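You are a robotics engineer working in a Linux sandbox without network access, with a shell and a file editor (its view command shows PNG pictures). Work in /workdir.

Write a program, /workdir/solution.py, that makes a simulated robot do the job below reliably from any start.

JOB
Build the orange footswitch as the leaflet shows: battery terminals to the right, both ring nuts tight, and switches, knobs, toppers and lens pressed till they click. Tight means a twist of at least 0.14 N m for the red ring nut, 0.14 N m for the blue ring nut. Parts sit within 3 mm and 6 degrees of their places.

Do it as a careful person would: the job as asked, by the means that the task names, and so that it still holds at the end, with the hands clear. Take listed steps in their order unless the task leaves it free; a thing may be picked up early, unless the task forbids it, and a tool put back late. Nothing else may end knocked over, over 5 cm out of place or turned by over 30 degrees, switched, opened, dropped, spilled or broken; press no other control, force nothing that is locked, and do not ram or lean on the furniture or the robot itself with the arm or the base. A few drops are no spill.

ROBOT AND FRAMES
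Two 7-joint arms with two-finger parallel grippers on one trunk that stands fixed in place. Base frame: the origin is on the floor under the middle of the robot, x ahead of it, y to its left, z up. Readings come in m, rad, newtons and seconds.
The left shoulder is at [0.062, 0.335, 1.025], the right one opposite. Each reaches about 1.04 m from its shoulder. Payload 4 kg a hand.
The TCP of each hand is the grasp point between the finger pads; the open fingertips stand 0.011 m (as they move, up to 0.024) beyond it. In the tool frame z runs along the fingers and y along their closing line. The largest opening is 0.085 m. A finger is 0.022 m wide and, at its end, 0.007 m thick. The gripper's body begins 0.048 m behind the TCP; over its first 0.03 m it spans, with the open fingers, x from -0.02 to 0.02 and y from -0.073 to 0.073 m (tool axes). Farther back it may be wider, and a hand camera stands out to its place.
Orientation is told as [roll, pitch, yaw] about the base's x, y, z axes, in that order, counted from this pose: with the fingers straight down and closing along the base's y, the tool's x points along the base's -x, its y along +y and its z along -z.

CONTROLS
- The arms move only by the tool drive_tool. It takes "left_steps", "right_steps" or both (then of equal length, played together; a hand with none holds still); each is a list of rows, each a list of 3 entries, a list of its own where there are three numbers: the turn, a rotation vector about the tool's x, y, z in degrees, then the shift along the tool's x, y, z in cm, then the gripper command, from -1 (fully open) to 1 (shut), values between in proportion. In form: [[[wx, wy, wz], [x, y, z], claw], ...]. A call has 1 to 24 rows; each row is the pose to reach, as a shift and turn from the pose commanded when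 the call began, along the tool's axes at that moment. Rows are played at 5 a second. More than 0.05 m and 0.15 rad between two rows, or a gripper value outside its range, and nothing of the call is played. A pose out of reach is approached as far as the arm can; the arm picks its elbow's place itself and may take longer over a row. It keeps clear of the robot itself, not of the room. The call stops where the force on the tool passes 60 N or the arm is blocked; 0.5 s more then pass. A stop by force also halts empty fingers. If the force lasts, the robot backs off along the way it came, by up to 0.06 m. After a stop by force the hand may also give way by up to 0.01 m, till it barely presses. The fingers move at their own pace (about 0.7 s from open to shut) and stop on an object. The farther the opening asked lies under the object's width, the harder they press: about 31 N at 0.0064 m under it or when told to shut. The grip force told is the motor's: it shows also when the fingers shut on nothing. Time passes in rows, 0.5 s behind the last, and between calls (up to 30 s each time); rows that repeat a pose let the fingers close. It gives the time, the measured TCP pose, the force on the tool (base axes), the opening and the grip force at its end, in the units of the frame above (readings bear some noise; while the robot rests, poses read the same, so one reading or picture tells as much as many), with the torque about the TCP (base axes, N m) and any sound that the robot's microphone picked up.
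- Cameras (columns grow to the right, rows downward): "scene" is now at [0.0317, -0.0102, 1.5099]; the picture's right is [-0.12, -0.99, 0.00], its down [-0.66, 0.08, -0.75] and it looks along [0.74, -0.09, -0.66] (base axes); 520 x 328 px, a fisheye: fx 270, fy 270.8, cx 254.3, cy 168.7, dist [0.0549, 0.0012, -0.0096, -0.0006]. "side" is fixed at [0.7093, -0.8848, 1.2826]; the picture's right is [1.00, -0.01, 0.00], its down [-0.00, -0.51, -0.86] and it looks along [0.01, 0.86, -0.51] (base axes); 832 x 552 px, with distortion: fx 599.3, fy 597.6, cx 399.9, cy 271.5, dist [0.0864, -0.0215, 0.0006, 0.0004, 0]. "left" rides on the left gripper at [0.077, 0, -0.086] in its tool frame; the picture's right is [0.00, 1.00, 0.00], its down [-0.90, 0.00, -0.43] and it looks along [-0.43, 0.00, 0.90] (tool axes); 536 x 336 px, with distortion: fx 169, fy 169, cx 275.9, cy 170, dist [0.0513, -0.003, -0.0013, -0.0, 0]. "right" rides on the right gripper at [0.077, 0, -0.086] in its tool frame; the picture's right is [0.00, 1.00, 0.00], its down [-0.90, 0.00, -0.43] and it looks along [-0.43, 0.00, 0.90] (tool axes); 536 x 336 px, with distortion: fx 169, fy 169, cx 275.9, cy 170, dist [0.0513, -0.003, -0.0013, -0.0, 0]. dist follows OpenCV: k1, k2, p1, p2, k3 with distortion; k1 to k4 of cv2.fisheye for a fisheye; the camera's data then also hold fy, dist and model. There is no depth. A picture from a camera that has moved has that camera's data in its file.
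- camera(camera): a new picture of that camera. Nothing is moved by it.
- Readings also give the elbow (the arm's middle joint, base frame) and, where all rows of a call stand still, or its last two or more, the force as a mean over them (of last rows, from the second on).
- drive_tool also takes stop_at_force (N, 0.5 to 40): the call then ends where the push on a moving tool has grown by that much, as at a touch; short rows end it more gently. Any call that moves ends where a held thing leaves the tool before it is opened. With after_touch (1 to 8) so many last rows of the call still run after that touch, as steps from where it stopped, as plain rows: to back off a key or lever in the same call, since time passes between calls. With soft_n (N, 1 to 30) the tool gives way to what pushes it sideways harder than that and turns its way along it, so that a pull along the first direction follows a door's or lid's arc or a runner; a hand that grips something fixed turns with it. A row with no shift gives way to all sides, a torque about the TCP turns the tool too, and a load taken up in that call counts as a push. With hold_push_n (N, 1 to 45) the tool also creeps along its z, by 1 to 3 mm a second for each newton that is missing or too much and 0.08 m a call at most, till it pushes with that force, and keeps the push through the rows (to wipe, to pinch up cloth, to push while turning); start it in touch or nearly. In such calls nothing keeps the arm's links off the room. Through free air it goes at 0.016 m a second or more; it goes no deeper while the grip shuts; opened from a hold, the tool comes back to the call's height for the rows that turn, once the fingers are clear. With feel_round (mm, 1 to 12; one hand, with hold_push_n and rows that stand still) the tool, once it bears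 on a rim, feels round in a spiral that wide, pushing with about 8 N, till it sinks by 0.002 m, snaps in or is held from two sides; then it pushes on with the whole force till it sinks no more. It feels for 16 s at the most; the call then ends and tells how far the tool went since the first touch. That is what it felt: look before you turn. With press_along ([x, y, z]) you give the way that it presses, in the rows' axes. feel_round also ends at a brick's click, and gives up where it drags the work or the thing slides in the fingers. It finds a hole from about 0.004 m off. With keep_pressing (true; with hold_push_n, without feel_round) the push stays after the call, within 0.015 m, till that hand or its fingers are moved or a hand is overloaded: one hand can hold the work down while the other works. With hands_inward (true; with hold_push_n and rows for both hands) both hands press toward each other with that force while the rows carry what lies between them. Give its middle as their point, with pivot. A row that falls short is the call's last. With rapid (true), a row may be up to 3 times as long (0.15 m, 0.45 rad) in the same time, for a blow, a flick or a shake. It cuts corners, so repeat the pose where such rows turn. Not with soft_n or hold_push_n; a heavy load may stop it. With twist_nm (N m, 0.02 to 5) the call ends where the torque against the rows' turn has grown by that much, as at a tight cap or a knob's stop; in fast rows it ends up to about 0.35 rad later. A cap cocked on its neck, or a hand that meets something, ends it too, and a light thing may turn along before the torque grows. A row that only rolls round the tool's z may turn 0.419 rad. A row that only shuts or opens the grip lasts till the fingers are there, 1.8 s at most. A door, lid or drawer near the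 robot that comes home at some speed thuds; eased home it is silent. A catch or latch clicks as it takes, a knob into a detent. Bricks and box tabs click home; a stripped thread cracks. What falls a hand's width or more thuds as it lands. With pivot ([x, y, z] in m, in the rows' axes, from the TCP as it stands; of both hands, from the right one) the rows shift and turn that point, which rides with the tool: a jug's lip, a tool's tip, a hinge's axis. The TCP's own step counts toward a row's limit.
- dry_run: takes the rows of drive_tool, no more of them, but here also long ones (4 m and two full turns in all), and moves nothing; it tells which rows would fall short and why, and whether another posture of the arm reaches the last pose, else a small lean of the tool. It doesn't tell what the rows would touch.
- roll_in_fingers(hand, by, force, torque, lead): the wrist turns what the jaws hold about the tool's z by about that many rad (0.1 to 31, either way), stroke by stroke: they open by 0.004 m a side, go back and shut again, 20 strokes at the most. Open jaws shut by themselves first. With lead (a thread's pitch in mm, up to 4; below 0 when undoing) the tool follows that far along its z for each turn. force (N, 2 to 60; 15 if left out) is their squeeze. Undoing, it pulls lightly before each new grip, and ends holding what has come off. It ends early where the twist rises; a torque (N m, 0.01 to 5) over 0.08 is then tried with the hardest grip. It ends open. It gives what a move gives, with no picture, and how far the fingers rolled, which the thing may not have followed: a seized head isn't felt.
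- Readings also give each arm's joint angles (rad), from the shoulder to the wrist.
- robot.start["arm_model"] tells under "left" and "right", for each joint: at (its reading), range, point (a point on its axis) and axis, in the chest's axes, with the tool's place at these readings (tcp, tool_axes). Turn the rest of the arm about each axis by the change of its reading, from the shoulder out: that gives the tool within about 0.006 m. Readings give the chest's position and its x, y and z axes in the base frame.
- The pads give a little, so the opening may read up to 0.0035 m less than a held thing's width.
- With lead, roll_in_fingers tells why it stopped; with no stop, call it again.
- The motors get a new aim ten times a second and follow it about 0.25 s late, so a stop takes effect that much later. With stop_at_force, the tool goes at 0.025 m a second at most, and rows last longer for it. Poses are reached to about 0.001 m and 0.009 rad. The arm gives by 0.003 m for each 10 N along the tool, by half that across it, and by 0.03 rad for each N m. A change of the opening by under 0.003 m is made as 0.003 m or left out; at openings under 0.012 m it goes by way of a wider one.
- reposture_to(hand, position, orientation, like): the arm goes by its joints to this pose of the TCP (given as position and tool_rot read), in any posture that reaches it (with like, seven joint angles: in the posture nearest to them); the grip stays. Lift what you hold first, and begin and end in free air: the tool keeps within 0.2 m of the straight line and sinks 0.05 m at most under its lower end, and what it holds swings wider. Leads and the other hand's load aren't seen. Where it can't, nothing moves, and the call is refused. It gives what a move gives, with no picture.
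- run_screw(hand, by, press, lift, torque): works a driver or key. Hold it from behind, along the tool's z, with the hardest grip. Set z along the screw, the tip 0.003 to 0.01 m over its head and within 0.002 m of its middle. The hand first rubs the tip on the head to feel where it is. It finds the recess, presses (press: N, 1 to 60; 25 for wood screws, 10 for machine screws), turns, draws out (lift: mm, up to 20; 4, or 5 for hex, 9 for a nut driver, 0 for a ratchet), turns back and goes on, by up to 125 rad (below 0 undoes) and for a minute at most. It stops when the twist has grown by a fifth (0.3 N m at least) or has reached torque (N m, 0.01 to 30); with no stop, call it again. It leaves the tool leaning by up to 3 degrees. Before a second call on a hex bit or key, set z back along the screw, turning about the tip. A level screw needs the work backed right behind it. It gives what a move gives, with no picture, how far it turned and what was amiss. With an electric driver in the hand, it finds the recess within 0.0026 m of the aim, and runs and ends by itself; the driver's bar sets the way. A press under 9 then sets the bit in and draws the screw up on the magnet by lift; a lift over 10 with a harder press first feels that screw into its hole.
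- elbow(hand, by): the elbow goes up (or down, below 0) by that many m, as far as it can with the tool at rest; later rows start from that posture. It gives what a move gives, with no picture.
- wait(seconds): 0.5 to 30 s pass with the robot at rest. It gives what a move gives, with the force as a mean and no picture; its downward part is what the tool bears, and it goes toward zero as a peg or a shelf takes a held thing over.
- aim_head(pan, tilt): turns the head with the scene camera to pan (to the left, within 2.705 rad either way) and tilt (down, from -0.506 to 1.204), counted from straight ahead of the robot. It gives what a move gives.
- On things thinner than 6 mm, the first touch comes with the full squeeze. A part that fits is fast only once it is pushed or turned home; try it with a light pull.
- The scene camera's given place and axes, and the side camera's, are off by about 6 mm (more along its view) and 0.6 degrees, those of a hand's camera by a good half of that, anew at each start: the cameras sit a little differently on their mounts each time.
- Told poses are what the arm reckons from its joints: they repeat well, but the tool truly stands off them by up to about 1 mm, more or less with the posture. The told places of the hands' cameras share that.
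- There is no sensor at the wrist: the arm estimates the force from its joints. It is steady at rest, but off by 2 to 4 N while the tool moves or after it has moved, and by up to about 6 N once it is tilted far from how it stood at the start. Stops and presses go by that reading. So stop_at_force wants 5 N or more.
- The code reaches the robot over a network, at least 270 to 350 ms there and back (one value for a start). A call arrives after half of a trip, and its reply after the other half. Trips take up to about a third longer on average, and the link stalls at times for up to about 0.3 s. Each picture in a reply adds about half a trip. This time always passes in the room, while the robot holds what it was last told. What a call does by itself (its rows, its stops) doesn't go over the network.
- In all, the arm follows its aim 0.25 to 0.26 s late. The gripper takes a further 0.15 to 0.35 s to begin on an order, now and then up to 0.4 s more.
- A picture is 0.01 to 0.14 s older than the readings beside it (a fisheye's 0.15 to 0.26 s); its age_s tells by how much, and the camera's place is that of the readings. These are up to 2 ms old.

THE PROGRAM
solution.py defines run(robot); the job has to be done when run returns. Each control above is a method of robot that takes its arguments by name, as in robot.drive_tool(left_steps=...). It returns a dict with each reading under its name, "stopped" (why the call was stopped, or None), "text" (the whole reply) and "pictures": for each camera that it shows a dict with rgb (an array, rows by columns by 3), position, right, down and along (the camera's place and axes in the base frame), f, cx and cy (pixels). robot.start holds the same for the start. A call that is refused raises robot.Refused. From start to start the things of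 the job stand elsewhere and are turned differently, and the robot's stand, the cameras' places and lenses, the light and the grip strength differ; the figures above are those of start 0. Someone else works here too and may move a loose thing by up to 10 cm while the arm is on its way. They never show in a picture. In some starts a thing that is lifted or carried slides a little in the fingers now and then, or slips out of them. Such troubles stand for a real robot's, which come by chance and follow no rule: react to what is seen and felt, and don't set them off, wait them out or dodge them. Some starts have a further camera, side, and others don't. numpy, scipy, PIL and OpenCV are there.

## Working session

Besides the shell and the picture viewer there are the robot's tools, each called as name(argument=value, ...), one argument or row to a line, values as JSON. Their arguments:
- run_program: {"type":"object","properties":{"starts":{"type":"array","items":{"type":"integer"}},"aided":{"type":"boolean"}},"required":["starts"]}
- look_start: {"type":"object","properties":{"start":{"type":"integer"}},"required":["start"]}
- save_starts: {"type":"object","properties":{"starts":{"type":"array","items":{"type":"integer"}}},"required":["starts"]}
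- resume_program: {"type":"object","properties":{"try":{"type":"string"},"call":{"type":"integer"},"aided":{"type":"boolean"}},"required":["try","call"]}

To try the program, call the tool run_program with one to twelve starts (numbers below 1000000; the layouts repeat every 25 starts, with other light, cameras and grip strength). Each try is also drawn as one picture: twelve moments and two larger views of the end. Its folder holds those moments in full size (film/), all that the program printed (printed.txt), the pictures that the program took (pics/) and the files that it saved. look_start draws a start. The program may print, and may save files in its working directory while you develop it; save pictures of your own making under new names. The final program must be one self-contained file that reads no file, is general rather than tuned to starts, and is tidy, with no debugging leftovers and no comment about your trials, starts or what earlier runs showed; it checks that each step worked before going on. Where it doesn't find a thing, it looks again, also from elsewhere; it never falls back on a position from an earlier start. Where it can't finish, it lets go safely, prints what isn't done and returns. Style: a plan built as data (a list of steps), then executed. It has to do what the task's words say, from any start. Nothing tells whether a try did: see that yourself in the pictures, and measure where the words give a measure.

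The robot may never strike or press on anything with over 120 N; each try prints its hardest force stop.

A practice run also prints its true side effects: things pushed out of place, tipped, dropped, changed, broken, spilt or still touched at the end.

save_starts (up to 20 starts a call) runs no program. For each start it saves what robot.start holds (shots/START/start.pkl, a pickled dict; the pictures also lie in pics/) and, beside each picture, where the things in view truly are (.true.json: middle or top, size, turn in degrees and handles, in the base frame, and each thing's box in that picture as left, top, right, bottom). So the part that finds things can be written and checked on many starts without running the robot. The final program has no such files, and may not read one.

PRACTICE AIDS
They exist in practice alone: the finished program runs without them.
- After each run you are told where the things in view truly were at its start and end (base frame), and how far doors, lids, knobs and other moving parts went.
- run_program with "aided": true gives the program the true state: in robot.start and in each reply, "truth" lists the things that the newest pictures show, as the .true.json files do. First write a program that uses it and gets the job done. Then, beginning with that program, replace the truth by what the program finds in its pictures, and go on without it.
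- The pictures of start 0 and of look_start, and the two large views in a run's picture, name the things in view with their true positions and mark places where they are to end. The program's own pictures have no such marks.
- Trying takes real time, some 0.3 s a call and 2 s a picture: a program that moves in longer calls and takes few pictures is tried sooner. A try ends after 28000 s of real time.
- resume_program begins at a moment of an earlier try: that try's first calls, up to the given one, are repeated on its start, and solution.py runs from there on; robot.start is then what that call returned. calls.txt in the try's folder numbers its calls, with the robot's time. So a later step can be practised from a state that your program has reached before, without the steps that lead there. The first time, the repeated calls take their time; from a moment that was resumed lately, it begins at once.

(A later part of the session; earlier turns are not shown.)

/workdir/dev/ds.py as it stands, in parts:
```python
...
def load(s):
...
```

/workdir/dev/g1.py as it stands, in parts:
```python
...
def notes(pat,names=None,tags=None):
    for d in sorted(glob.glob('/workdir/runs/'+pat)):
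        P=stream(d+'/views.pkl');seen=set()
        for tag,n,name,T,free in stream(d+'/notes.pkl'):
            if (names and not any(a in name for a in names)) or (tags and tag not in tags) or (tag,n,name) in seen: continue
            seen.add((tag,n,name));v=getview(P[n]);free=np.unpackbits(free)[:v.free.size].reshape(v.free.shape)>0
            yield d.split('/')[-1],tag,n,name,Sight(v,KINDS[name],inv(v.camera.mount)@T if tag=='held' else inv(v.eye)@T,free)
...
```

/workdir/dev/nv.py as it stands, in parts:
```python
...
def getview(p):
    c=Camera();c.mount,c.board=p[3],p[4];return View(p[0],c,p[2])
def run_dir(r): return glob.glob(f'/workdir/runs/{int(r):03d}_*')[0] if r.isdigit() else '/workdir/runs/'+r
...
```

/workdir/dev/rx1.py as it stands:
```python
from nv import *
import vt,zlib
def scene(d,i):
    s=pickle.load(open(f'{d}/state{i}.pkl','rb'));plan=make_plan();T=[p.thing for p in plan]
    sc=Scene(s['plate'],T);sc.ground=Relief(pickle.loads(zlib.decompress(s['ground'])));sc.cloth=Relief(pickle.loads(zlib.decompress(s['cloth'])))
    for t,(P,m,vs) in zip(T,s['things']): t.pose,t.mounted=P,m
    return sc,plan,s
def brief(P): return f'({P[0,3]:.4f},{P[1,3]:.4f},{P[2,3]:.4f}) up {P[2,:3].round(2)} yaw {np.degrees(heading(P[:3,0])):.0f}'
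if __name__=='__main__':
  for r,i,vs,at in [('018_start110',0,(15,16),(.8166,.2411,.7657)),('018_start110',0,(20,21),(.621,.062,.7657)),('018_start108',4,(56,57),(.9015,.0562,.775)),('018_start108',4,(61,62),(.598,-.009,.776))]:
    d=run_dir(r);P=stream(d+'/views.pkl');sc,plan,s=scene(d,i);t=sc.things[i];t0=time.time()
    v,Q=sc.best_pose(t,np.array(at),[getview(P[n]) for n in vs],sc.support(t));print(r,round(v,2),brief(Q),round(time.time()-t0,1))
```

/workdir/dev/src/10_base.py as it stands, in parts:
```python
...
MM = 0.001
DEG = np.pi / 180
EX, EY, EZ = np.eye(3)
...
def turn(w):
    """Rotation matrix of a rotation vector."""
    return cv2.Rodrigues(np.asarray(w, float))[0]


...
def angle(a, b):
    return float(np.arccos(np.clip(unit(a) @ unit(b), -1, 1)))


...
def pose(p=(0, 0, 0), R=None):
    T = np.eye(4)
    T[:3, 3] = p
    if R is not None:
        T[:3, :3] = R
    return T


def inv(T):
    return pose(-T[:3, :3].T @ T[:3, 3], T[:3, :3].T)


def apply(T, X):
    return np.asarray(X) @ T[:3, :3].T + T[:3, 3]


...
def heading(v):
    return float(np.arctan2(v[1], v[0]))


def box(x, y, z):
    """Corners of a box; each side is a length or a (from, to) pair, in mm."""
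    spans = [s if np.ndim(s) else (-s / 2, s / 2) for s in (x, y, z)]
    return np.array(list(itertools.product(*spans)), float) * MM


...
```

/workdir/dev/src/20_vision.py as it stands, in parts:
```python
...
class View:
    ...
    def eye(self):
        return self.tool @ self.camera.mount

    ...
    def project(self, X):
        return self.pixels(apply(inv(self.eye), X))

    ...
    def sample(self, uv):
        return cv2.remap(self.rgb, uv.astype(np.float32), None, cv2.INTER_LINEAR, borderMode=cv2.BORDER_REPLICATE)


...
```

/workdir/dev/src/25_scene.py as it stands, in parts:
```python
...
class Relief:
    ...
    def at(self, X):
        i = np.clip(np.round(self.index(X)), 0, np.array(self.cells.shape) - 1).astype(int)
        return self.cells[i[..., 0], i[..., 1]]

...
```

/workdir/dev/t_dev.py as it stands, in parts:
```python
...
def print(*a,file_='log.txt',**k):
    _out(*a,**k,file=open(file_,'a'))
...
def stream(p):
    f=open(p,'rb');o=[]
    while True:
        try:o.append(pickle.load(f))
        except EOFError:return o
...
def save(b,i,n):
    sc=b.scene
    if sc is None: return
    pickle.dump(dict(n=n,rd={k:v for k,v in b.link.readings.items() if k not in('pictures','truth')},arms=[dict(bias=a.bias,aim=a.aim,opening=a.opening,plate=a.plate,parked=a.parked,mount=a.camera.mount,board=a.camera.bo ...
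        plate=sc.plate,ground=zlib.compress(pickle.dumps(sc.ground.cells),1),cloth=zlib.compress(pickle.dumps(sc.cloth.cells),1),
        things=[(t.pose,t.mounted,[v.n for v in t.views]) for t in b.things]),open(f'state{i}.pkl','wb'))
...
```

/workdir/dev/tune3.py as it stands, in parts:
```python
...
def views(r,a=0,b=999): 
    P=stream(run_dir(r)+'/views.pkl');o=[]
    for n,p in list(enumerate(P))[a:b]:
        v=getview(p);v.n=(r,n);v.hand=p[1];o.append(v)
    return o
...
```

```bash
cd /workdir/dev; cat src/20_vision.py
```

```text
# ------------------------------------------------------------------ the gripper

_LOOK = np.arcsin(0.4303)
MOUNT = pose([0.077, 0, -0.0864], np.array([[0, 1, 0], [-np.cos(_LOOK), 0, -np.sin(_LOOK)],
                                            [-np.sin(_LOOK), 0, np.cos(_LOOK)]]).T)
WIDEST = 0.085


def tip_depth(width):
    """How far the fingertips stand beyond the TCP at this opening."""
    return np.sqrt(0.05715 ** 2 - (width / 2 - 0.0055) ** 2) - 0.0329


def finger_bodies(width):
    """Convex bodies that enclose the two fingers and the palm, in the tool frame."""
    w, tip = width / 2 / MM, tip_depth(width) / MM
    one = [box(22, (w, w + 7.5), (tip - 38, tip)),
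           box(16, (w, w + 15), (tip - 45, tip - 12)),
           np.vstack([box(36, (w + 1, w + 22), (tip - 52, tip - 37)), box(39, (6, 22), (-85, -75)),
                      box(28, (w + 20, w + 32), (tip - 62, tip - 45)), box(28, (30, 64), (-95, -65))])]
    return one + [b * [1, -1, 1] for b in one] + [box(40, 76, (-95, -48))]


def pads(width):
    """The two finger pads as a shape in the tool frame; only their inner edges and tips show clearly."""
    w, tip = width / 2 / MM + 0.1, tip_depth(width) / MM + 0.9
    a = np.radians([0, 30, 60, 90])
    corner = np.c_[5.7 + 5.3 * np.cos(a), tip - 5.3 + 5.3 * np.sin(a)]
    x, z = np.vstack([[[11, tip - 25]], corner, corner[::-1] * [-1, 1], [[-11, tip - 25]]]).T
    kind = Kind([Piece(np.vstack([np.c_[x, np.full(10, side * y), z] for y in (w, w + 6)]) * MM, "finger")
                 for side in (1, -1)])

    def clear(P):
        x, y, z = (P / MM).T
        return (z > tip - 24) & ((abs(y) < w + 0.01) & (x < 10.9) | (z > tip - 5.4) & (x > 5.6))

    return kind, clear


# ------------------------------------------------------------------ pictures

BENCH_HEIGHT = 0.757
BOARD_COLOUR = np.array([0.90, 0.73, 0.55])
# Hue from, hue to (degrees) and least saturation, once the board has been balanced to BOARD_COLOUR.
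HUES = {"red": (-25, 16, 0.36), "orange": (13, 28, 0.55), "yellow": (38, 65, 0.52),
        "green": (62, 160, 0.17), "teal": (160, 198, 0.25), "blue": (196, 325, 0.24)}
DETAILS = {"cap", "hole", "busy", "recess"}


def ramp(x, at, width):
    return np.clip((x - at) / width + 0.5, 0, 1)


def to_hsv(rgb):
    hsv = cv2.cvtColor(np.asarray(rgb, np.float32).reshape(1, -1, 3), cv2.COLOR_RGB2HSV)
    return np.moveaxis(hsv.reshape(rgb.shape), -1, 0)


def likeness(rgb, colour):
    """How well each pixel fits the named colour, from 0 to 1."""
    hue, sat, val = to_hsv(rgb)
    if colour == "dark":
        return ramp(-val, -0.39, 0.16) * ramp(-sat * val, -0.17, 0.06)
    if colour in ("finger", "hole"):
        return ramp(-val, -0.55, 0.45)
    if colour in ("white", "cap"):
        return ramp(-sat, -0.24, 0.14) * ramp(val, 0.55, 0.2)
    low, high, least = HUES[colour]
    # Shaded sides take on the board's tint: blue turns a dull purple, red turns brown.
    if colour == "blue":
        least = np.interp(hue, (235, 260), (least, 0.11))
    if colour == "red":
        high, least = np.interp(val, (0.3, 0.5), (21, high)), np.interp(wrap(hue, 360), (14, 19), (least, 0.58))
    off = np.abs(wrap(hue - (low + high) / 2, 360))
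    return ramp(-off, -(high - low) / 2, 6) * ramp(sat, least, 0.14) * ramp(val, 0.07, 0.06)


def fill(image, points, value):
    """Paints the convex hull of the points."""
    hull = cv2.convexHull(np.clip(points, -4000, 4000).astype(np.float32))
    cv2.fillConvexPoly(image, np.round(hull * 8).astype(np.int32), value, shift=3)
    return image


def disc(radius):
    return cv2.getStructuringElement(cv2.MORPH_ELLIPSE, (2 * radius + 1,) * 2)


class Camera:
    """What is known of a hand camera: its true place on the tool and how it renders the board."""

    def __init__(self):
        self.mount, self.board = MOUNT, None


class View:
    """A picture of a hand camera, freed of lens distortion and balanced on the board's colour."""

    def __init__(self, picture, camera, width):
        self.camera, self.width = camera, width
        self.focal = np.array([picture["f"], picture.get("fy", picture["f"])])
        self.centre = np.array([picture["cx"], picture["cy"]])
        axes = np.array([picture["right"], picture["down"], picture["along"]]).T
        self.tool = pose(picture["position"], turn(turn_of(axes))) @ inv(MOUNT)
        raw = np.asarray(picture["rgb"], np.float32) / 255
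        self.size = np.array(raw.shape[1::-1])
        K = np.vstack([np.c_[np.diag(self.focal), self.centre], EZ])
        source = cv2.initUndistortRectifyMap(K, np.array(picture.get("dist", np.zeros(5)), float), None, K,
                                             tuple(self.size.tolist()), cv2.CV_32FC2)[0]
        raw = np.clip(cv2.remap(raw, source, None, cv2.INTER_CUBIC, borderMode=cv2.BORDER_REPLICATE), 0, 1)
        self.framed = ((source > 2) & (source < self.size - 3)).all(-1)
        self.free = self.framed & ~self.paint(finger_bodies(width), inv(camera.mount), 3)
        self.balance(raw)
        self.rgb = (raw * (BOARD_COLOUR / camera.board)).astype(np.float32)
        self.maps = {}

    @property
    def eye(self):
        return self.tool @ self.camera.mount

    def balance(self, raw):
        """Follows how the camera renders the board, which takes up most of its first picture of the bench."""
        rows, cols = np.mgrid[2:self.size[1]:4, 2:self.size[0]:4].reshape(2, -1)
        x, y, _ = self.on_level(np.c_[cols, rows], BENCH_HEIGHT).T
        colours, bench = raw[rows, cols], self.free[rows, cols] & (x > 0.55) & (x < 0.83)
        if self.camera.board is None:
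            self.camera.board = np.median(colours[bench & (abs(y) < 0.3)], 0)
        hue, sat, val = to_hsv(colours * (BOARD_COLOUR / self.camera.board))
        colours = colours[bench & (hue > 20) & (hue < 44) & (sat > 0.24) & (sat < 0.54) & (val > 0.35)]
        if len(colours) > 150:
            unclipped = colours[colours[:, 0] < 0.98]
            tints = unclipped if len(unclipped) > 60 else colours
            self.camera.board = np.median(tints / tints[:, 1:2], 0) * np.percentile(colours[:, 1], 60)

    def pixels(self, C):
        """Pixels of points given in the camera's frame."""
        return C[..., :2] / np.maximum(C[..., 2:], 0.004) * self.focal + self.centre

    def project(self, X):
        return self.pixels(apply(inv(self.eye), X))

    def on_level(self, uv, z):
        eye = self.eye
        rays = np.c_[(uv - self.centre) / self.focal, np.ones(len(uv))] @ eye[:3, :3].T
        return eye[:3, 3] + rays * ((z - eye[2, 3]) / np.minimum(rays[:, 2], -1e-3))[:, None]

    def at(self, image, uv):
        """The image's values at these pixels; zero outside it."""
        inside = ((uv > -0.5) & (uv < self.size - 0.5)).all(-1)
        cols, rows = np.moveaxis(np.round(np.where(inside[..., None], uv, 0)).astype(int), -1, 0)
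        return image[rows, cols] * inside

    def paint(self, bodies, place, grow):
        """Mask of convex bodies whose frame has this place in the camera's frame."""
        mask = np.zeros(self.size[::-1], np.uint8)
        for corners in bodies:
            fill(mask, self.pixels(apply(place, corners)), 1)
        return cv2.dilate(mask, disc(grow)) > 0

    def map(self, colour):
        """Each pixel's likeness to a colour, to fine detail ("busy"), or to a dark recess in a bright colour."""
        if colour not in self.maps:
            smooth = cv2.GaussianBlur(self.rgb, (0, 0), 0.6)
            if colour == "busy":
                level = np.log(smooth.max(-1) + 0.1)
                slope = np.hypot(cv2.Sobel(level, -1, 1, 0), cv2.Sobel(level, -1, 0, 1)) / 8
                self.maps[colour] = ramp(cv2.blur(slope, (3, 3)), 0.05, 0.06)
            elif colour == "recess":
                coloured = np.max([self.map("red"), self.map("blue"),
                                   cv2.morphologyEx(self.map("yellow"), cv2.MORPH_CLOSE, disc(4))], 0)
                level = smooth.max(-1) * coloured
                filled = cv2.morphologyEx(level, cv2.MORPH_CLOSE, disc(6))
                self.maps[colour] = cv2.dilate(ramp((filled - level) / (filled + 0.02), 0.12, 0.16), disc(1)) * coloured
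            else:
                self.maps[colour] = likeness(smooth, colour)
        return self.maps[colour]

    def sample(self, uv):
        return cv2.remap(self.rgb, uv.astype(np.float32), None, cv2.INTER_LINEAR, borderMode=cv2.BORDER_REPLICATE)


# ------------------------------------------------------------------ matching shapes to pictures

class Sight:
    """How a shape should appear in a view. `place` is its pose in the camera's frame.

    Only the pixels in `free` count, and only the points of the shape that `clear` accepts.
    """

    def __init__(self, view, kind, place, free, clear=None):
        self.view, self.kind, self.place, self.free, self.clear = view, kind, place, free, clear
        self.colours = [None] + [{"recess": kind.colour, "busy": None, "hole": None}.get(p.colour, p.colour)
                                 for p in kind.pieces]

    def pixels(self, P):
        return self.view.pixels(apply(self.place, P))

    def draw(self):
        """The window that holds the shape, its magnification, and the number of the piece at each place."""
        view, pieces = self.view, self.kind.pieces
        outlines = [self.pixels(p.corners) for p in pieces]
        margin = 2 + 0.005 * view.focal[0] / max(self.place[2, 3], 0.05)
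        corners = np.vstack(outlines)
        low = np.clip(corners.min(0) - margin, 0, view.size - 2).astype(int)
        high = np.clip(corners.max(0) + margin, low + 2, view.size).astype(int)
        zoom = int(np.clip(150 // (high - low).max(), 1, 4))
        labels = np.zeros((high - low)[::-1] * zoom, np.uint8)
        eye = inv(self.place)[2, 3]

        def distance(n):
            z = pieces[n].corners[:, 2]
            return max(z.min() - eye, eye - z.max(), 0)

        def inset(uv):
            uv = (uv - low + 0.5) * zoom - 0.5
            outward = uv - uv.mean(0)
            return uv - 0.45 * outward / (np.linalg.norm(outward, axis=1, keepdims=True) + 1e-9)

        for n in sorted(range(len(pieces)), key=distance, reverse=True):
            fill(labels, inset(outlines[n]), n + 1)
            if pieces[n].bore:
                near, far = (fill(np.zeros_like(labels), inset(self.pixels(ring)), 1) for ring in self.kind.bores[n])
                labels[(near & far) > 0] = 0
        return np.s_[low[1]:high[1], low[0]:high[0]], zoom, labels

    def tally(self):
        """Areas in pixels: where drawing and picture share the shape's colour, where either has it,
        where details are drawn, and where they are found."""
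        window, _, labels = self.draw()
        free, own = self.free[window], self.kind.colour

        def share(chosen):
            image = cv2.LUT(labels, np.r_[chosen, np.zeros(256 - len(chosen))].astype(np.float32))
            return cv2.resize(image, free.shape[::-1], interpolation=cv2.INTER_AREA)

        drawn = cv2.GaussianBlur(share([c == own for c in self.colours]), (3, 3), 0.6) * free
        seen = self.view.map(own)[window] * free
        sums = np.array([(drawn * seen).sum(), (drawn ** 2 + seen ** 2 - drawn * seen).sum(), 0, 0])
        for detail in {p.colour for p in self.kind.pieces} & DETAILS:
            drawn = share([False] + [p.colour == detail for p in self.kind.pieces]) * free
            sums[2:] += drawn.sum(), (drawn * self.view.map(detail)[window]).sum()
        return sums

    def rim(self, corners, spacing=1.5):
        """Points along the outline of a convex body, with their pixels and outward normals."""
        uv = self.pixels(corners)
        tails = cv2.convexHull(uv.astype(np.float32), returnPoints=False)[:, 0]
        heads = np.roll(tails, -1)
        sides = uv[heads] - uv[tails]
        lengths = np.linalg.norm(sides, axis=1) + 1e-9
        ends = np.cumsum(np.minimum(lengths, 600))
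        along = np.arange(spacing / 2, ends[-1], max(spacing, ends[-1] / 250))
        k = np.searchsorted(ends, along)
        t = 1 - (ends[k] - along) / np.minimum(lengths, 600)[k]
        P = corners[tails[k]] + t[:, None] * (corners[heads[k]] - corners[tails[k]])
        return P, self.pixels(P), np.c_[sides[k, 1], -sides[k, 0]] / lengths[k, None]

    def borders(self):
        """Yields the visible borders of each colour: the colour, points, pixels, and normals out of it."""
        window, zoom, labels = self.draw()
        low, colours = np.array([window[1].start, window[0].start]), np.array(self.colours, object)

        def label(uv):
            zoomed = np.round((uv - low + 0.5) * zoom - 0.5)
            cols, rows = np.clip(zoomed, 0, np.array(labels.shape[::-1]) - 1).astype(int).T
            return labels[rows, cols]

        for n, piece in enumerate(self.kind.pieces):
            for corners, sense in [(piece.corners, 1)] + [(ring, -1) for ring in self.kind.bores[n]]:
                P, uv, normal = self.rim(corners)
                normal = normal * sense
                inner, outer = label(uv - normal), label(uv + normal)
                keep = (inner == n + 1) & (colours[inner] != colours[outer]) & (apply(self.place, P)[:, 2] > 0.02)
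                keep &= self.view.at(self.free, uv + 2 * normal) & self.view.at(self.free, uv - 2 * normal)
                if self.clear:
                    keep &= self.clear(P)
                if self.colours[n + 1] is None:
                    colour, normal, keep = self.kind.colour, -normal, keep & (colours[outer] == self.kind.colour)
                else:
                    colour = self.colours[n + 1]
                if keep.any():
                    yield colour, P[keep], uv[keep], normal[keep]

    def match(self, reach):
        """Seeks each border in the picture, up to `reach` pixels off.

        Returns a row of point, pixel and normal for each find, and how many points were tried.
        """
        steps = np.arange(-reach - 2.5, reach + 2.6, 0.5)
        k = np.arange(5, len(steps) - 5)
        finds, tried = [np.zeros((0, 7))], 0
        for colour, P, uv, normal in self.borders():
            profile = self.view.sample(uv[:, None] + steps[:, None] * normal[:, None])
            sums = np.cumsum(np.c_[np.zeros(len(P)), likeness(profile, colour)], 1)
            drop = ((sums[:, k] - sums[:, k - 4]) - (sums[:, k + 5] - sums[:, k + 1])) / 4
            best = np.argmax(drop * (1 - 0.3 * (steps[k] / reach) ** 2), 1)
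            rows, near = np.arange(len(P)), k[best][:, None] + np.arange(-3, 4)
            slope = ((profile[rows[:, None], near + 1] - profile[rows[:, None], near - 1]) ** 2).sum(-1)
            weight = slope ** 2 * np.array([0.2, 0.6, 1, 1, 1, 0.6, 0.2]) + 1e-12
            edge = uv + ((weight * steps[near]).sum(1) / weight.sum(1))[:, None] * normal
            finds.append(np.c_[P, edge, normal][(drop[rows, best] > 0.4) & self.view.at(self.free, edge)])
            tried += len(P)
        return np.vstack(finds), tried


def score(sights):
    """How well the pictures show the shape: about 0.9 for a match, 0 for nothing."""
    shared, either, detailed, found = sum(sight.tally() for sight in sights) + np.zeros(4)
    return shared / (either + 10) + 0.2 * (found - 0.4 * detailed) / (detailed + 0.02 * either + 1)


def fit(sights, spread, reaches=(5, 3, 2), worth=np.inf):
    """Finds the numbers x for which the borders of sights(x) lie on the pictures' edges.

    `spread` tells how far each number may be from zero, and all edges together count as `worth`
    measurements at most. Returns x and the share of the borders that lies on an edge.
    """
    spread = np.asarray(spread, float)
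    x, share = np.zeros(len(spread)), 0.0
    for reach in reaches:
        finds, tried = zip(*[sight.match(reach) for sight in sights(x)])
        if sum(map(len, finds)) < 8:
            return x, 0.0

        def misses(x):
            return np.concatenate([((sight.pixels(f[:, :3]) - f[:, 3:5]) * f[:, 5:]).sum(1)
                                   for sight, f in zip(sights(x), finds)])

        r = misses(x)
        J = np.stack([(misses(x + 1e-5 * e) - r) / 1e-5 for e in np.eye(len(x))], 1)
        step = np.zeros(len(x))
        for _ in range(6):
            weight = min(worth / len(r), 1) / (1 + ((r + J @ step) / (0.25 * reach)) ** 2)
            step = -np.linalg.solve(J.T @ (J * weight[:, None]) + np.diag(spread ** -2),
                                    J.T @ (weight * r) + x / spread ** 2)
        x = x + step
        share = float((np.abs(r + J @ step) < 1.0).sum() / sum(tried))
    return x, share
```

```bash
cd /workdir/dev; cat src/25_scene.py src/10_base.py
```

```text
# ------------------------------------------------------------------ where things are

AREA = np.array([[0.42, -0.76], [1.02, 0.76]])
FOUND = 0.6


class Relief:
    """Heights over the table, in cells of a millimetre."""

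    def __init__(self, cells):
        self.cells = cells

    def index(self, X):
        return (X[..., :2] - AREA[0]) / MM

    def at(self, X):
        i = np.clip(np.round(self.index(X)), 0, np.array(self.cells.shape) - 1).astype(int)
        return self.cells[i[..., 0], i[..., 1]]

    def under(self, X):
        """Heights of the cells that the hull of these points covers."""
        low = np.maximum(self.index(X).min(0).astype(int), 0)
        part = self.cells[low[0]:low[0] + 220, low[1]:low[1] + 220]
        covered = part[fill(np.zeros(part.shape, np.uint8), (self.index(X) - low)[:, ::-1], 1) > 0]
        return covered if covered.size else self.at(X)

    def plus(self, bodies):
        cells = self.cells.copy()
        for X in bodies:
            low = np.maximum(self.index(X).min(0).astype(int) - 1, 0)
            high = np.maximum(self.index(X).max(0).astype(int) + 2, 0)
            part = cells[low[0]:high[0], low[1]:high[1]]
            if part.size:
                np.maximum(part, fill(np.zeros_like(part), (self.index(X) - low)[:, ::-1], X[:, 2].max()), out=part)
        return Relief(cells)

    def rest(self, kind, P):
        """The pose that a shape sinks into from P."""
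        for _ in range(2):
            X = apply(P, kind.skin)
            arm, gap = X - P[:3, 3], self.at(X) - X[:, 2]
            near = gap > gap.max() - 0.02
            sink = linprog([1, 0, 0], -np.c_[np.ones(len(X)), arm[:, 1], -arm[:, 0]][near], -gap[near],
                           bounds=[(None, None), (-0.25, 0.25), (-0.25, 0.25)]).x
            P = nudged(P, [0, 0, sink[0], sink[1], sink[2], 0])
        return P

    def widened(self, by):
        return Relief(cv2.dilate(self.cells, disc(by)))


class Thing:
    """A part of the footswitch. `views` are the close pictures that show it where it lies now, and `trace` is
    where it last was, for when its pose isn't known."""

    def __init__(self, name, kind):
        self.name, self.kind = name, kind
        self.pose, self.views, self.trace, self.mounted = None, [], None, False

    def bodies(self):
        return [apply(self.pose, piece.corners) for piece in self.kind.pieces]

    def forget(self):
        if self.pose is not None:
            self.trace = self.pose[:3, 3]
        self.pose, self.views, self.mounted = None, [], False


def find_plate(view):
    """The plate's pose from its red and its blue socket, or None."""
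    spots = []
    for colour in BUSHINGS:
        _, _, stats, middles = cv2.connectedComponentsWithStats(((view.map(colour) > 0.5) & view.free).astype(np.uint8))
        spots.append(view.on_level(middles[1:][stats[1:, 4] > 60], BENCH_HEIGHT + 0.016))
    poses = [pose([*(red + blue)[:2] / 2, BENCH_HEIGHT], turn(heading(blue - red) * EZ))
             for red, blue in itertools.product(*spots) if abs(np.linalg.norm(blue - red) - 0.136) < 0.015]
    scores = [score([Sight(view, PLATE, inv(view.eye) @ P, view.free)]) for P in poses]
    return poses[np.argmax(scores)] if max(scores, default=0) > FOUND else None


def calibrate(views, plate):
    """Fits a camera's place on its tool, and the plate's pose, to the finger pads and the sockets."""
    fingers = [pads(view.width) for view in views]

    def unknowns(x):
        return nudged(MOUNT, x[:6]), nudged(plate, np.r_[x[6:9], 0, 0, x[9]])

    def sights(x):
        mount, P = unknowns(x)
        return ([Sight(v, kind, inv(mount), v.framed, clear) for v, (kind, clear) in zip(views, fingers)]
                + [Sight(v, PLATE, inv(v.tool @ mount) @ P, v.free) for v in views])

    x, share = fit(sights, [4 * MM] * 3 + [0.01] * 5 + [3 * MM, 0.05], (12, 8, 5, 3, 2, 2))
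    return (*unknowns(x), share)


def slide(P, sights, reaches=(6, 4, 3, 2)):
    """Fits a pose to its sights by sliding and turning it on the level."""
    def moved(x):
        return nudged(P, [x[0], x[1], 0, 0, 0, x[2]])

    return moved(fit(lambda x: sights(moved(x)), [0.01, 0.01, 0.3], reaches)[0])


def leading(kind, poses, rating, most):
    """The best rated of these poses of a shape that differ from each other in how it is turned or how high it lies."""
    chosen = []
    for value, P in sorted(((rating(P), P) for P in poses), key=first, reverse=True):
        if value < 0.2 or len(chosen) == most:
            break
        if all(kind.apart(P, Q) > 0.7 or abs(Q[2, 3] - P[2, 3]) > 9 * MM for Q in chosen):
            chosen.append(P)
    return chosen


class Scene:
    """The bench: the plate in its jig, the parts, and the cloth that lies about.

    `mirages` lists the kinds and points where a find didn't stand a closer look.
    """

    def __init__(self, plate, things):
        self.plate, self.things, self.mirages = plate, things, []
        self.level = plate[2, 3]
        table = Relief(np.full(np.round((AREA[1] - AREA[0]) / MM).astype(int), self.level - TABLE_DROP, np.float32))
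        self.ground = table.plus([apply(plate, corners) for corners in [BOARD] + FIXTURES])
        self.cloth = table

    def bodies(self, things):
        return [X for thing in things if thing.pose is not None for X in thing.bodies()]

    def tops(self, things):
        return Relief(np.zeros_like(self.ground.cells)).plus(self.bodies(things))

    def support(self, thing):
        """What the thing may lie on."""
        return self.ground.plus(self.bodies(t for t in self.things if t.mounted and t is not thing))

    def obstacles(self, thing=None):
        """All that is hard, except this thing."""
        return self.ground.plus(self.bodies(t for t in self.things if t is not thing))

    def clutter(self, floor=0.0):
        """All that a moving arm keeps well clear of, and a floor at this height."""
        return Relief(np.maximum(np.maximum(self.obstacles().cells, self.cloth.cells), np.float32(floor))).widened(12)

    def mosaic(self, colour, views, X):
        """The colour's mean likeness at the points X over the views."""
        total, weights = np.zeros(X.shape[:-1]), np.full(X.shape[:-1], 1e-3)
        for view in views:
            C = apply(inv(view.eye), X)
            uv = view.pixels(C)
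            weight = view.at(view.free, uv) * (C[..., 2] > 0.03) * (0.2 / np.linalg.norm(C, axis=-1)) ** 2
            total += weight * view.at(view.map(colour), uv)
            weights += weight
        return total / weights

    def grid(self, step):
        x, y = (np.arange(low, high, step) for low, high in AREA.T)
        return np.stack(np.broadcast_arrays(x[:, None], y, 0.0), -1)

    def find_cloth(self, views):
        """Cloth reaches as high as every view shows its colour."""
        X = self.grid(4 * MM)
        heights = np.full(X.shape[:2], self.level - TABLE_DROP, np.float32)
        solid = np.ones(heights.shape, bool)
        for z in self.level + np.arange(-0.008, 0.07, 0.012):
            solid &= self.mosaic("teal", views, X + z * EZ) > 0.6
            heights[solid] = z + 0.008
        heights = cv2.morphologyEx(cv2.medianBlur(heights, 3), cv2.MORPH_CLOSE, np.ones((5, 5)))
        self.cloth = Relief(cv2.resize(heights, self.ground.cells.shape[::-1], interpolation=cv2.INTER_NEAREST))

    def patches(self, kinds, views, support):
        """The middles of the patches on the bench that have the colour of these kinds and are not yet known."""
        step, X = 2 * MM, self.grid(2 * MM)
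        X[..., 2] = support.at(X) + max(np.mean([k.middle + STAND_HEIGHT * bool(k.stand) for k in kinds]), 5 * MM)
        mask = self.mosaic(kinds[0].colour, views, X) > 0.28
        mask &= (X[..., 0] > 0.485) & (X[..., 0] < 0.97) & (self.cloth.at(X) < self.level)
        known = self.tops(t for t in self.things if not t.mounted or t.kind.colour == kinds[0].colour)
        known = known.plus(apply(self.plate, p.corners) for p in PLATE.pieces if p.colour == kinds[0].colour)
        mask &= known.widened(3).at(X) == 0
        gap = np.ones((7, 7) if kinds[0].radius > 0.025 and kinds[0].spins == 1 else (3, 3))
        mask = cv2.morphologyEx(mask.astype(np.uint8), cv2.MORPH_CLOSE, gap)
        count, labels = cv2.connectedComponents(mask)
        sizes = [np.ptp(k.pieces[0].corners, axis=0) for k in kinds]
        least, most = 0.15 * min(s[0] * s[1] for s in sizes), 3 * max(s.max() for s in sizes)
        middles = []
        for n in np.flatnonzero(np.bincount(labels.ravel(), minlength=count) * step ** 2 > least)[1:]:
            middle, sides, _ = cv2.minAreaRect((X[labels == n][:, :2] / MM).astype(np.float32))
            if min(sides) > 4 and max(sides) * MM < most:
                middles.append(np.r_[middle, 0] * MM)
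        return middles

    def unhidden(self, view, thing, at):
        """The pixels of the view that can tell of a thing at this point."""
        eye, masked = view.eye, []
        for other in self.things:
            if other is thing or other.pose is None or np.linalg.norm(other.pose[:3, 3] - at) > 0.1 + other.kind.radius:
                continue
            for X in other.bodies():
                in_front = np.linalg.norm(X - eye[:3, 3], axis=1).min() < np.linalg.norm(at - eye[:3, 3])
                if other.kind.colour == thing.kind.colour or in_front and X[:, 2].max() > at[2]:
                    masked.append(X)
        masked += [apply(self.plate, p.corners) for p in PLATE.pieces if p.colour == thing.kind.colour]
        here, there = apply(inv(self.plate), [at, at + 0.03 * unit(eye[:3, 3] - at)])
        if here[2] < 0 and (np.clip(there, BOARD[0], BOARD[7]) == there)[:2].all():
            masked.append(apply(self.plate, np.clip(here + box(60, 60, 60), BOARD[0], BOARD[7])))
        return view.free & ~view.paint(masked, inv(eye), 1)

    def witness(self, thing, at, views, most=5):
        """A function that gives the sights of the thing in a pose, in the views that show this point best."""
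        def distance(view):
            return np.linalg.norm(view.eye[:3, 3] - at)

        around = at + min(thing.kind.radius, 0.02) * np.array([[0, 0, 0], EX, -EX, EY, -EY])
        seeing = [v for v in views if v.at(v.free, v.project(around)).sum() >= 3 and distance(v) < 0.45]
        chosen = [(v, inv(v.eye), self.unhidden(v, thing, at)) for v in sorted(seeing, key=distance)[:most]]
        return lambda P: [Sight(view, thing.kind, back @ P, free) for view, back, free in chosen]

    def settle(self, kind, P, sights, support):
        """Fits a guessed pose, both as resting and freely; returns the better one with its score."""
        reach = int(np.clip(kind.radius / 0.007, 5, 12))
        resting = slide(P, sights, (reach, 4, 3, 2))
        around = apply(resting, kind.corners)[:, None] + barrel((2 + 0.25 * kind.radius / MM, 0), sides=4)
        even = np.ptp(support.under(around.reshape(-1, 3))) < MM or bool(kind.stand)
        if not even:
            resting = slide(support.rest(kind, resting), sights, (reach, 4, 2))
        x, _ = fit(lambda x: sights(nudged(resting, x)), [0.006] * 3 + [0.2] * 3, (reach, 4, 3, 2))
        free = nudged(resting, x)
        return max((score(sights(resting)), resting), (score(sights(free)) - (0.1 if even else 0.02), free), key=first)

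    def rank_poses(self, thing, middle, views, support, again=True):
        """Tries the ways in which the thing can lie about a point; returns scores and poses, the best first."""
        kind, middle = thing.kind, middle * [1, 1, 0]
        near = support.under(middle + barrel((2 * min(kind.radius, 0.03) / MM, 0), sides=8))
        levels = [z for z in np.unique(near) if np.mean(near == z) > 0.1]
        levels += [self.level + STAND_HEIGHT] * bool(kind.stand)
        sights = self.witness(thing, middle + (max(levels, default=self.level) + kind.middle) * EZ, views)
        guesses = []
        for level, up in itertools.product(levels, kind.rests):
            R = turn(swing(up, EZ))
            for yaw in np.arange(0, 360 / (kind.spins if abs(up[2]) > 0.99 else 1), 15) * DEG:
                guesses.append(pose(middle + (level - kind.lowest(R)) * EZ, turn(yaw * EZ) @ R))

        others = self.tops(t for t in self.things if not t.mounted and t is not thing)

        def doubt(P):
            X = apply(P, kind.skin)
            clashes = np.mean(others.at(X) > X[:, 2]) > 0.03
            return kind.steady * (P[2, 2] < 0.8) + 0.025 * (P[2, 2] < -0.95) + 0.06 * clashes

        def rating(P):
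            return score(sights(P)[:3]) - doubt(P)

        if kind.spins == 1:
            guesses = [shifted(P, shift * kind.radius * P[:3, 0] * [1, 1, 0]) @ spun(flip)
                       for P in leading(kind, guesses, rating, 6)
                       for shift, flip in itertools.product(np.linspace(-0.8, 0.8, 13), (0, np.pi))]
        results = [self.settle(kind, P, sights, support)
                   for P in leading(kind, guesses, rating, 5 if kind.spins == 1 else 9)]
        if thing.pose is not None:
            results.append((score(sights(thing.pose)) - 0.1, thing.pose))
        results = [(0.0, None)] + [(value - doubt(P), P) for value, P in results]
        value, P = max(results, key=first)
        if again and value > 0.4 and np.linalg.norm(P[:2, 3] - middle[:2]) > min(3 * MM, 0.08 * kind.radius):
            results += self.rank_poses(thing, P[:3, 3], views, support, False)
        return sorted(results, key=first, reverse=True)

    def search(self, views):
        """Looks in the views for all things whose place isn't known: in all together, then in each by itself."""
        support = self.support(None)
        for colour in ("orange", "green", "red", "blue", "yellow", "dark", "white"):
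            tried = []
            for group in [views] + [[view] for view in views[::-1]] * (len(views) > 1):
                lost = [t for t in self.things if t.pose is None and t.kind.colour == colour]
                if lost:
                    middles = [m for m in self.patches([t.kind for t in lost], group, support)
                               if all(np.linalg.norm(m - old) > 8 * MM for old in tried)]
                    tried += middles
                    self.assign(lost, middles, views, support)

    def assign(self, lost, middles, views, support):
        """Lets things of one colour compete for its patches."""
        results = {kind: [self.rank_poses(t, m, views, support)[0] for m in middles]
                   for kind, t in {t.kind: t for t in lost}.items()}
        scores = np.array([[value for value, _ in results[t.kind]] for t in lost]).reshape(len(lost), -1)
        if DEBUG > 1 and middles: print(np.round(np.array(middles)[:, :2], 3).tolist(), [t.name for t in lost], scores.round(2).tolist())  #DBG
        for row, col in zip(*linear_sum_assignment(np.maximum(scores, FOUND), maximize=True)):
            thing, P = lost[row], results[lost[row].kind][col][1]
            taken = [t.pose[:3, 3] for t in self.things if t.pose is not None and t.kind.colour == thing.kind.colour]
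            taken += [point for kind, point in self.mirages if kind is thing.kind]
            if scores[row, col] > FOUND and all(np.linalg.norm(point - P[:3, 3]) > 0.012 for point in taken):
                thing.pose = P
                self.note_stand(thing)

    def note_stand(self, thing):
        foot = thing.pose[2, 3] - thing.kind.middle
        if abs(foot - self.ground.at(thing.pose[:3, 3]) - STAND_HEIGHT) < 3 * MM:
            place = pose(thing.pose[:3, 3], self.plate[:3, :3])
            self.ground = self.ground.plus([apply(place, corners) for corners in thing.kind.stand])
DEBUG = False  #DBG
"""Builds the orange footswitch with two arms and their hand cameras.

make_plan() lists the leaflet's steps and Builder carries them out. For each part it fits a model to
close pictures, plans a grip (by way of the board if the part has to be turned or handed on), mounts
the part, and checks the result: by sight if it is laid, by its click if it is pressed, and by twist and
height if it is screwed down.
"""
import collections
import functools
import itertools
import re

import cv2
import numpy as np
from scipy.optimize import linear_sum_assignment, linprog
from scipy.spatial import ConvexHull
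from scipy.spatial.transform import Rotation

# ------------------------------------------------------------------ geometry

MM = 0.001
DEG = np.pi / 180
EX, EY, EZ = np.eye(3)
HANDS = ("left", "right")


def first(pair):
    return pair[0]


def unit(v):
    return np.asarray(v, float) / (np.linalg.norm(v, axis=-1, keepdims=True) + 1e-12)


def turn(w):
    """Rotation matrix of a rotation vector."""
    return cv2.Rodrigues(np.asarray(w, float))[0]


def turn_of(R):
    return Rotation.from_matrix(R).as_rotvec()


def angle(a, b):
    return float(np.arccos(np.clip(unit(a) @ unit(b), -1, 1)))


def wrap(a, period=2 * np.pi):
    return (a + period / 2) % period - period / 2


def swing(a, b):
    """Rotation vector of the shortest turn from direction a to direction b."""
    axis = np.cross(a, b)
    if np.linalg.norm(axis) < 1e-9:
        axis = np.cross(a, EX if abs(unit(a)[0]) < 0.9 else EY)
    return unit(axis) * angle(a, b)


def pose(p=(0, 0, 0), R=None):
    T = np.eye(4)
    T[:3, 3] = p
    if R is not None:
        T[:3, :3] = R
    return T


def inv(T):
    return pose(-T[:3, :3].T @ T[:3, 3], T[:3, :3].T)


def apply(T, X):
    return np.asarray(X) @ T[:3, :3].T + T[:3, 3]


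def shifted(T, d):
    return pose(T[:3, 3] + d, T[:3, :3])


def nudged(T, x):
    """T shifted by x[:3] and turned about its own origin by x[3:6], both in the outer frame."""
    return pose(T[:3, 3] + x[:3], turn(x[3:6]) @ T[:3, :3])


def spun(a):
    return pose(R=turn(a * EZ))


def heading(v):
    return float(np.arctan2(v[1], v[0]))


def box(x, y, z):
    """Corners of a box; each side is a length or a (from, to) pair, in mm."""
    spans = [s if np.ndim(s) else (-s / 2, s / 2) for s in (x, y, z)]
    return np.array(list(itertools.product(*spans)), float) * MM


def barrel(*rings, at=(0, 0), sides=24):
    """Corners of a body of revolution about z; each ring is (diameter, height), in mm."""
    a = np.arange(sides) * 2 * np.pi / sides
    return np.vstack([np.c_[at[0] + d / 2 * np.cos(a), at[1] + d / 2 * np.sin(a), np.full(sides, z)]
                      for d, z in rings]) * MM


def skin(corners, spacing):
    """Points on the surface of a convex body, about `spacing` apart."""
    points = [corners]
    for a, b, c in corners[ConvexHull(corners).simplices]:
        n = int(np.ceil(np.linalg.norm([b - a, c - a, c - b], axis=1).max() / spacing * 1.5))
        u, v = np.array([(i, j) for i in range(n + 1) for j in range(n + 1 - i)]).T[..., None] / n
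        points.append(a + u * (b - a) + v * (c - a))
    points = np.vstack(points)
    return points[np.unique(np.round(points / spacing), axis=0, return_index=True)[1]]
```

```bash
cd /workdir/dev; cat > bat3.py <<'E'
from rx1 import *
rows=[]
for s in (45,70,95,145,170,195):
    d=run_dir(f'030_start{s}');V=stream(d+'/views.pkl');ims=[]
    for tag,n,name,P,free in stream(d+'/notes.pkl'):
        if tag in('term','exam') :
            v=getview(V[n]);c=v.project(apply(P,[[.018,0,0]]))[0].round().astype(int)
            im=(np.clip(v.rgb[c[1]-20:c[1]+20,c[0]-20:c[0]+20],0,1)*255).astype(np.uint8)
            im=cv2.resize(im,(200,200),interpolation=cv2.INTER_CUBIC)
            for y,col in((6.35,(255,0,0)),(-6.35,(0,0,255))):
                u=(v.project(apply(P,[[.0245,y*MM,0]]))[0]-c+20.5)*5-.5;cv2.circle(im,tuple(u.round().astype(int).tolist()),1,col,-1)
            ims.append(im)
    rows.append(np.hstack(ims[:4]))
Image.fromarray(np.vstack(rows)).save('a.png')
E
python3 bat3.py
```

```text
(no output)
```

View /workdir/dev/a.png

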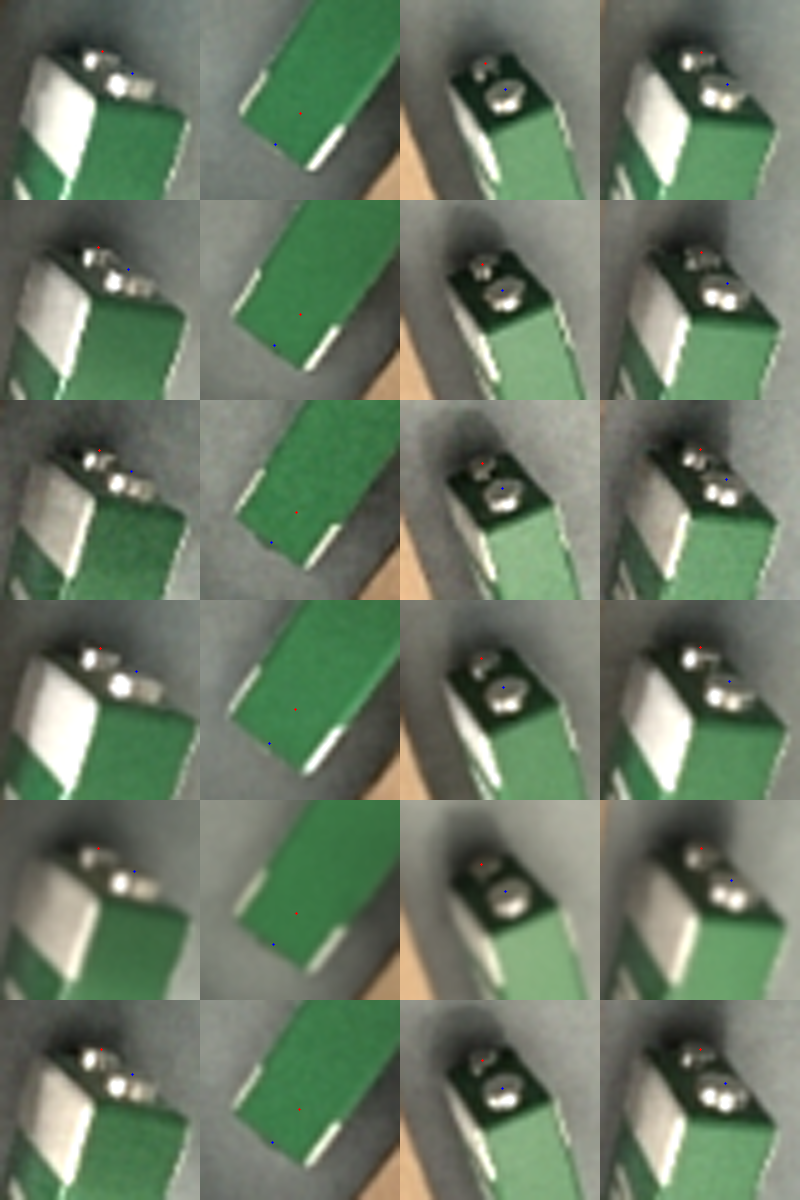

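```bash
cd /workdir/dev; cat > bat4.py <<'E'
from rx1 import *
data=[x for x in pickle.load(open('alldata.pkl','rb')) if x['name']=='battery']
def meas(v,P):
    out=[]
    for X,r in ((22,3.5),(23,3.5),(23,3.8),(22.5,3.3)):
        a=np.radians([-40,-20,0,20,40,140,160,180,200,220]) 
        a=np.radians(np.arange(0,360,20))
        vals=[]
        for y in (6.35,-6.35):
            pts=np.c_[np.full(len(a),X),y+r*np.sin(a),r*np.cos(a)]*MM
            rgb=v.sample(v.project(apply(P,pts))[None])[0]
            vals.append([((rgb[:,1]-rgb[:,0])/(rgb.sum(1)+.1)).mean(),(rgb[:,1].sum()-rgb[:,0].sum())/(rgb.sum()+1)])
        out+=list(100*(np.array(vals[1])-vals[0]))
    # area of metal over each half of the face
    y,z=np.mgrid[1:12:.5,-6:6.1:.5]
    vals=[]
    for s in (1,-1):
        rgb=v.sample(v.project(apply(P,np.stack([y*0+22.5,s*y,z],-1)*MM)))
        vals.append([((rgb[...,1]-rgb[...,0])/(rgb.sum(-1)+.1)).mean(),np.log(rgb[...,0].mean()/rgb[...,1].mean())*-.3])
    return out+list(100*(np.array(vals[1])-vals[0]))
if __name__=='__main__':
  for s in (45,70,95,145,170,195):
    d=run_dir(f'030_start{s}');V=stream(d+'/views.pkl')
    for tag,n,name,P,free in stream(d+'/notes.pkl')[:4]:
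        if tag=='term':
            v=getview(V[n]);print(s,n,np.round(meas(v,P@pose(R=turn(np.pi*EX))),1))
  cache={};out=[]
  for x in data:
    if x['tilt']>45: continue
    if x['run'] not in cache: cache={x['run']:stream('/workdir/runs/'+x['run']+'/views.pkl')}
    for n in x['ns']:
        v=getview(cache[x['run']][n]);e=apply(inv(x['P']),v.eye[:3,3])-[.022,0,0]
        if angle(e,EX)<68*DEG and np.linalg.norm(e)<.2 and v.at(v.free,v.project(apply(x['P'],box((21,25),26,17)))).all(): out.append([np.degrees(angle(e,EX)),np.degrees(heading(e))]+meas(v,x['P']))
  o=np.array(out);print(o[np.argsort(o[:,0])].round(1));print((o[:,2:]>0).mean(0))
E
python3 bat4.py
```

```text
45 17 [5.3 4.9 4.8 4.2 4.8 4.7 5.  4.5 2.4 3.8]
45 18 [1.4 1.5 1.7 1.6 1.4 1.6 1.7 1.6 0.4 1. ]
70 17 [3.8 2.7 3.6 2.7 3.8 2.9 4.  3.  0.3 1.3]
70 18 [3.9 3.5 2.8 2.6 2.8 2.6 3.5 3.1 1.4 2. ]
95 17 [3.1 2.9 2.3 2.1 2.5 2.4 2.6 2.4 1.1 1.7]
95 18 [ 1.2  0.8  1.4  0.9  1.4  0.9  1.4  1.  -0.5 -0.1]
145 17 [3.2 2.9 2.2 2.3 2.4 2.4 2.7 2.5 1.  1.9]
145 18 [ 1.5  0.9  1.   0.7  1.   0.8  1.4  1.  -0.   0.2]
170 17 [3.9 3.4 2.6 2.5 2.7 2.7 3.2 3.  1.3 2. ]
170 18 [1.  0.9 0.9 0.8 1.  0.9 1.  0.9 0.1 0.3]
195 17 [4.  3.5 4.3 3.8 4.3 4.  4.6 4.  1.2 2.7]
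195 18 [2.5 2.2 2.  1.5 2.1 1.6 2.3 1.9 0.8 1.2]
[[ 45.8  -0.2   6.4   5.3   6.3   5.8   7.9   7.4   6.1   4.8   4.4   3.9]
 [ 46.  -17.1   7.7   6.7   9.4   7.8  10.1   9.3   8.9   6.7   5.5   4.8]
 [ 46.1  -0.4   7.1   5.7   6.1   5.8   7.7   7.5   5.8   5.    4.6   4. ]
 [ 46.3 -16.5   6.5   6.3   8.5   7.9   9.7   9.8   7.5   6.1   4.8   4.3]
 [ 47.5 -18.1   7.9   6.1   7.2   5.9   7.8   6.8   7.4   5.6   4.8   4.2]
 [ 47.6 -21.2   7.9   6.1   7.4   6.2   8.5   7.4   7.3   5.6   6.2   5. ]
 [ 64.9   1.1   2.8   2.5   2.9   2.1   3.1   2.2   3.    2.4   1.9   1.6]
 [ 65.5   0.3   4.1   3.6   4.2   3.3   4.6   3.6   4.2   3.3   3.3   2.8]
 [ 65.8  -4.1   4.2   4.3   3.9   3.2   4.2   3.5   4.3   3.7   2.8   2.5]
 [ 66.4  23.1   4.    3.8   3.7   3.1   3.4   3.    4.1   3.6   1.8   1.6]
 [ 66.5 -16.5   2.1   2.1   2.1   1.8   2.4   2.1   2.2   2.    2.    1.6]
 [ 66.6 -10.1   3.1   2.9   3.2   2.1   3.4   2.3   3.3   2.5   2.2   1.8]
 [ 66.6  -9.9   3.2   3.    3.2   2.2   3.4   2.3   3.4   2.5   2.2   1.9]
 [ 66.7 -18.6   2.6   2.7   2.6   2.3   2.9   2.6   2.6   2.5   2.4   2. ]
 [ 66.7  -5.5   4.4   4.    3.8   2.8   4.2   3.1   4.6   3.5   3.    2.4]
 [ 66.9 -19.2   4.    3.8   4.4   3.8   4.7   4.1   4.3   3.7   3.5   3. ]
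 [ 66.9 -19.6   2.6   2.5   2.4   2.    2.8   2.4   2.4   2.1   2.8   2.2]
 [ 67.1 -16.6   2.7   2.2   3.    2.1   2.9   2.4   2.6   2.1   2.    1.6]
 [ 67.3 -19.5   3.2   2.7   2.3   1.7   2.8   2.1   2.7   2.1   2.6   1.9]
 [ 67.3  22.7  -0.6  -0.7  -0.6  -0.6  -0.6  -0.6  -0.7  -0.7  -0.5  -0.4]
 [ 67.5  21.7   4.4   3.8   3.8   3.    3.7   2.9   4.2   3.4   2.2   1.9]
 [ 67.8 -21.2   3.8   3.5   3.8   3.    4.2   3.3   3.8   3.1   3.3   2.5]
 [ 67.8 -23.3   3.1   2.8   3.1   2.5   3.4   2.8   3.1   2.6   2.8   2.2]
 [ 67.9 -18.1   3.    2.8   3.    2.4   3.3   2.6   3.3   2.7   2.8   2.2]
 [ 68.  -22.3   3.3   2.6   3.2   2.3   3.4   2.4   3.4   2.3   3.4   2.4]]
[0.96 0.96 0.96 0.96 0.96 0.96 0.96 0.96 0.96 0.96]
```

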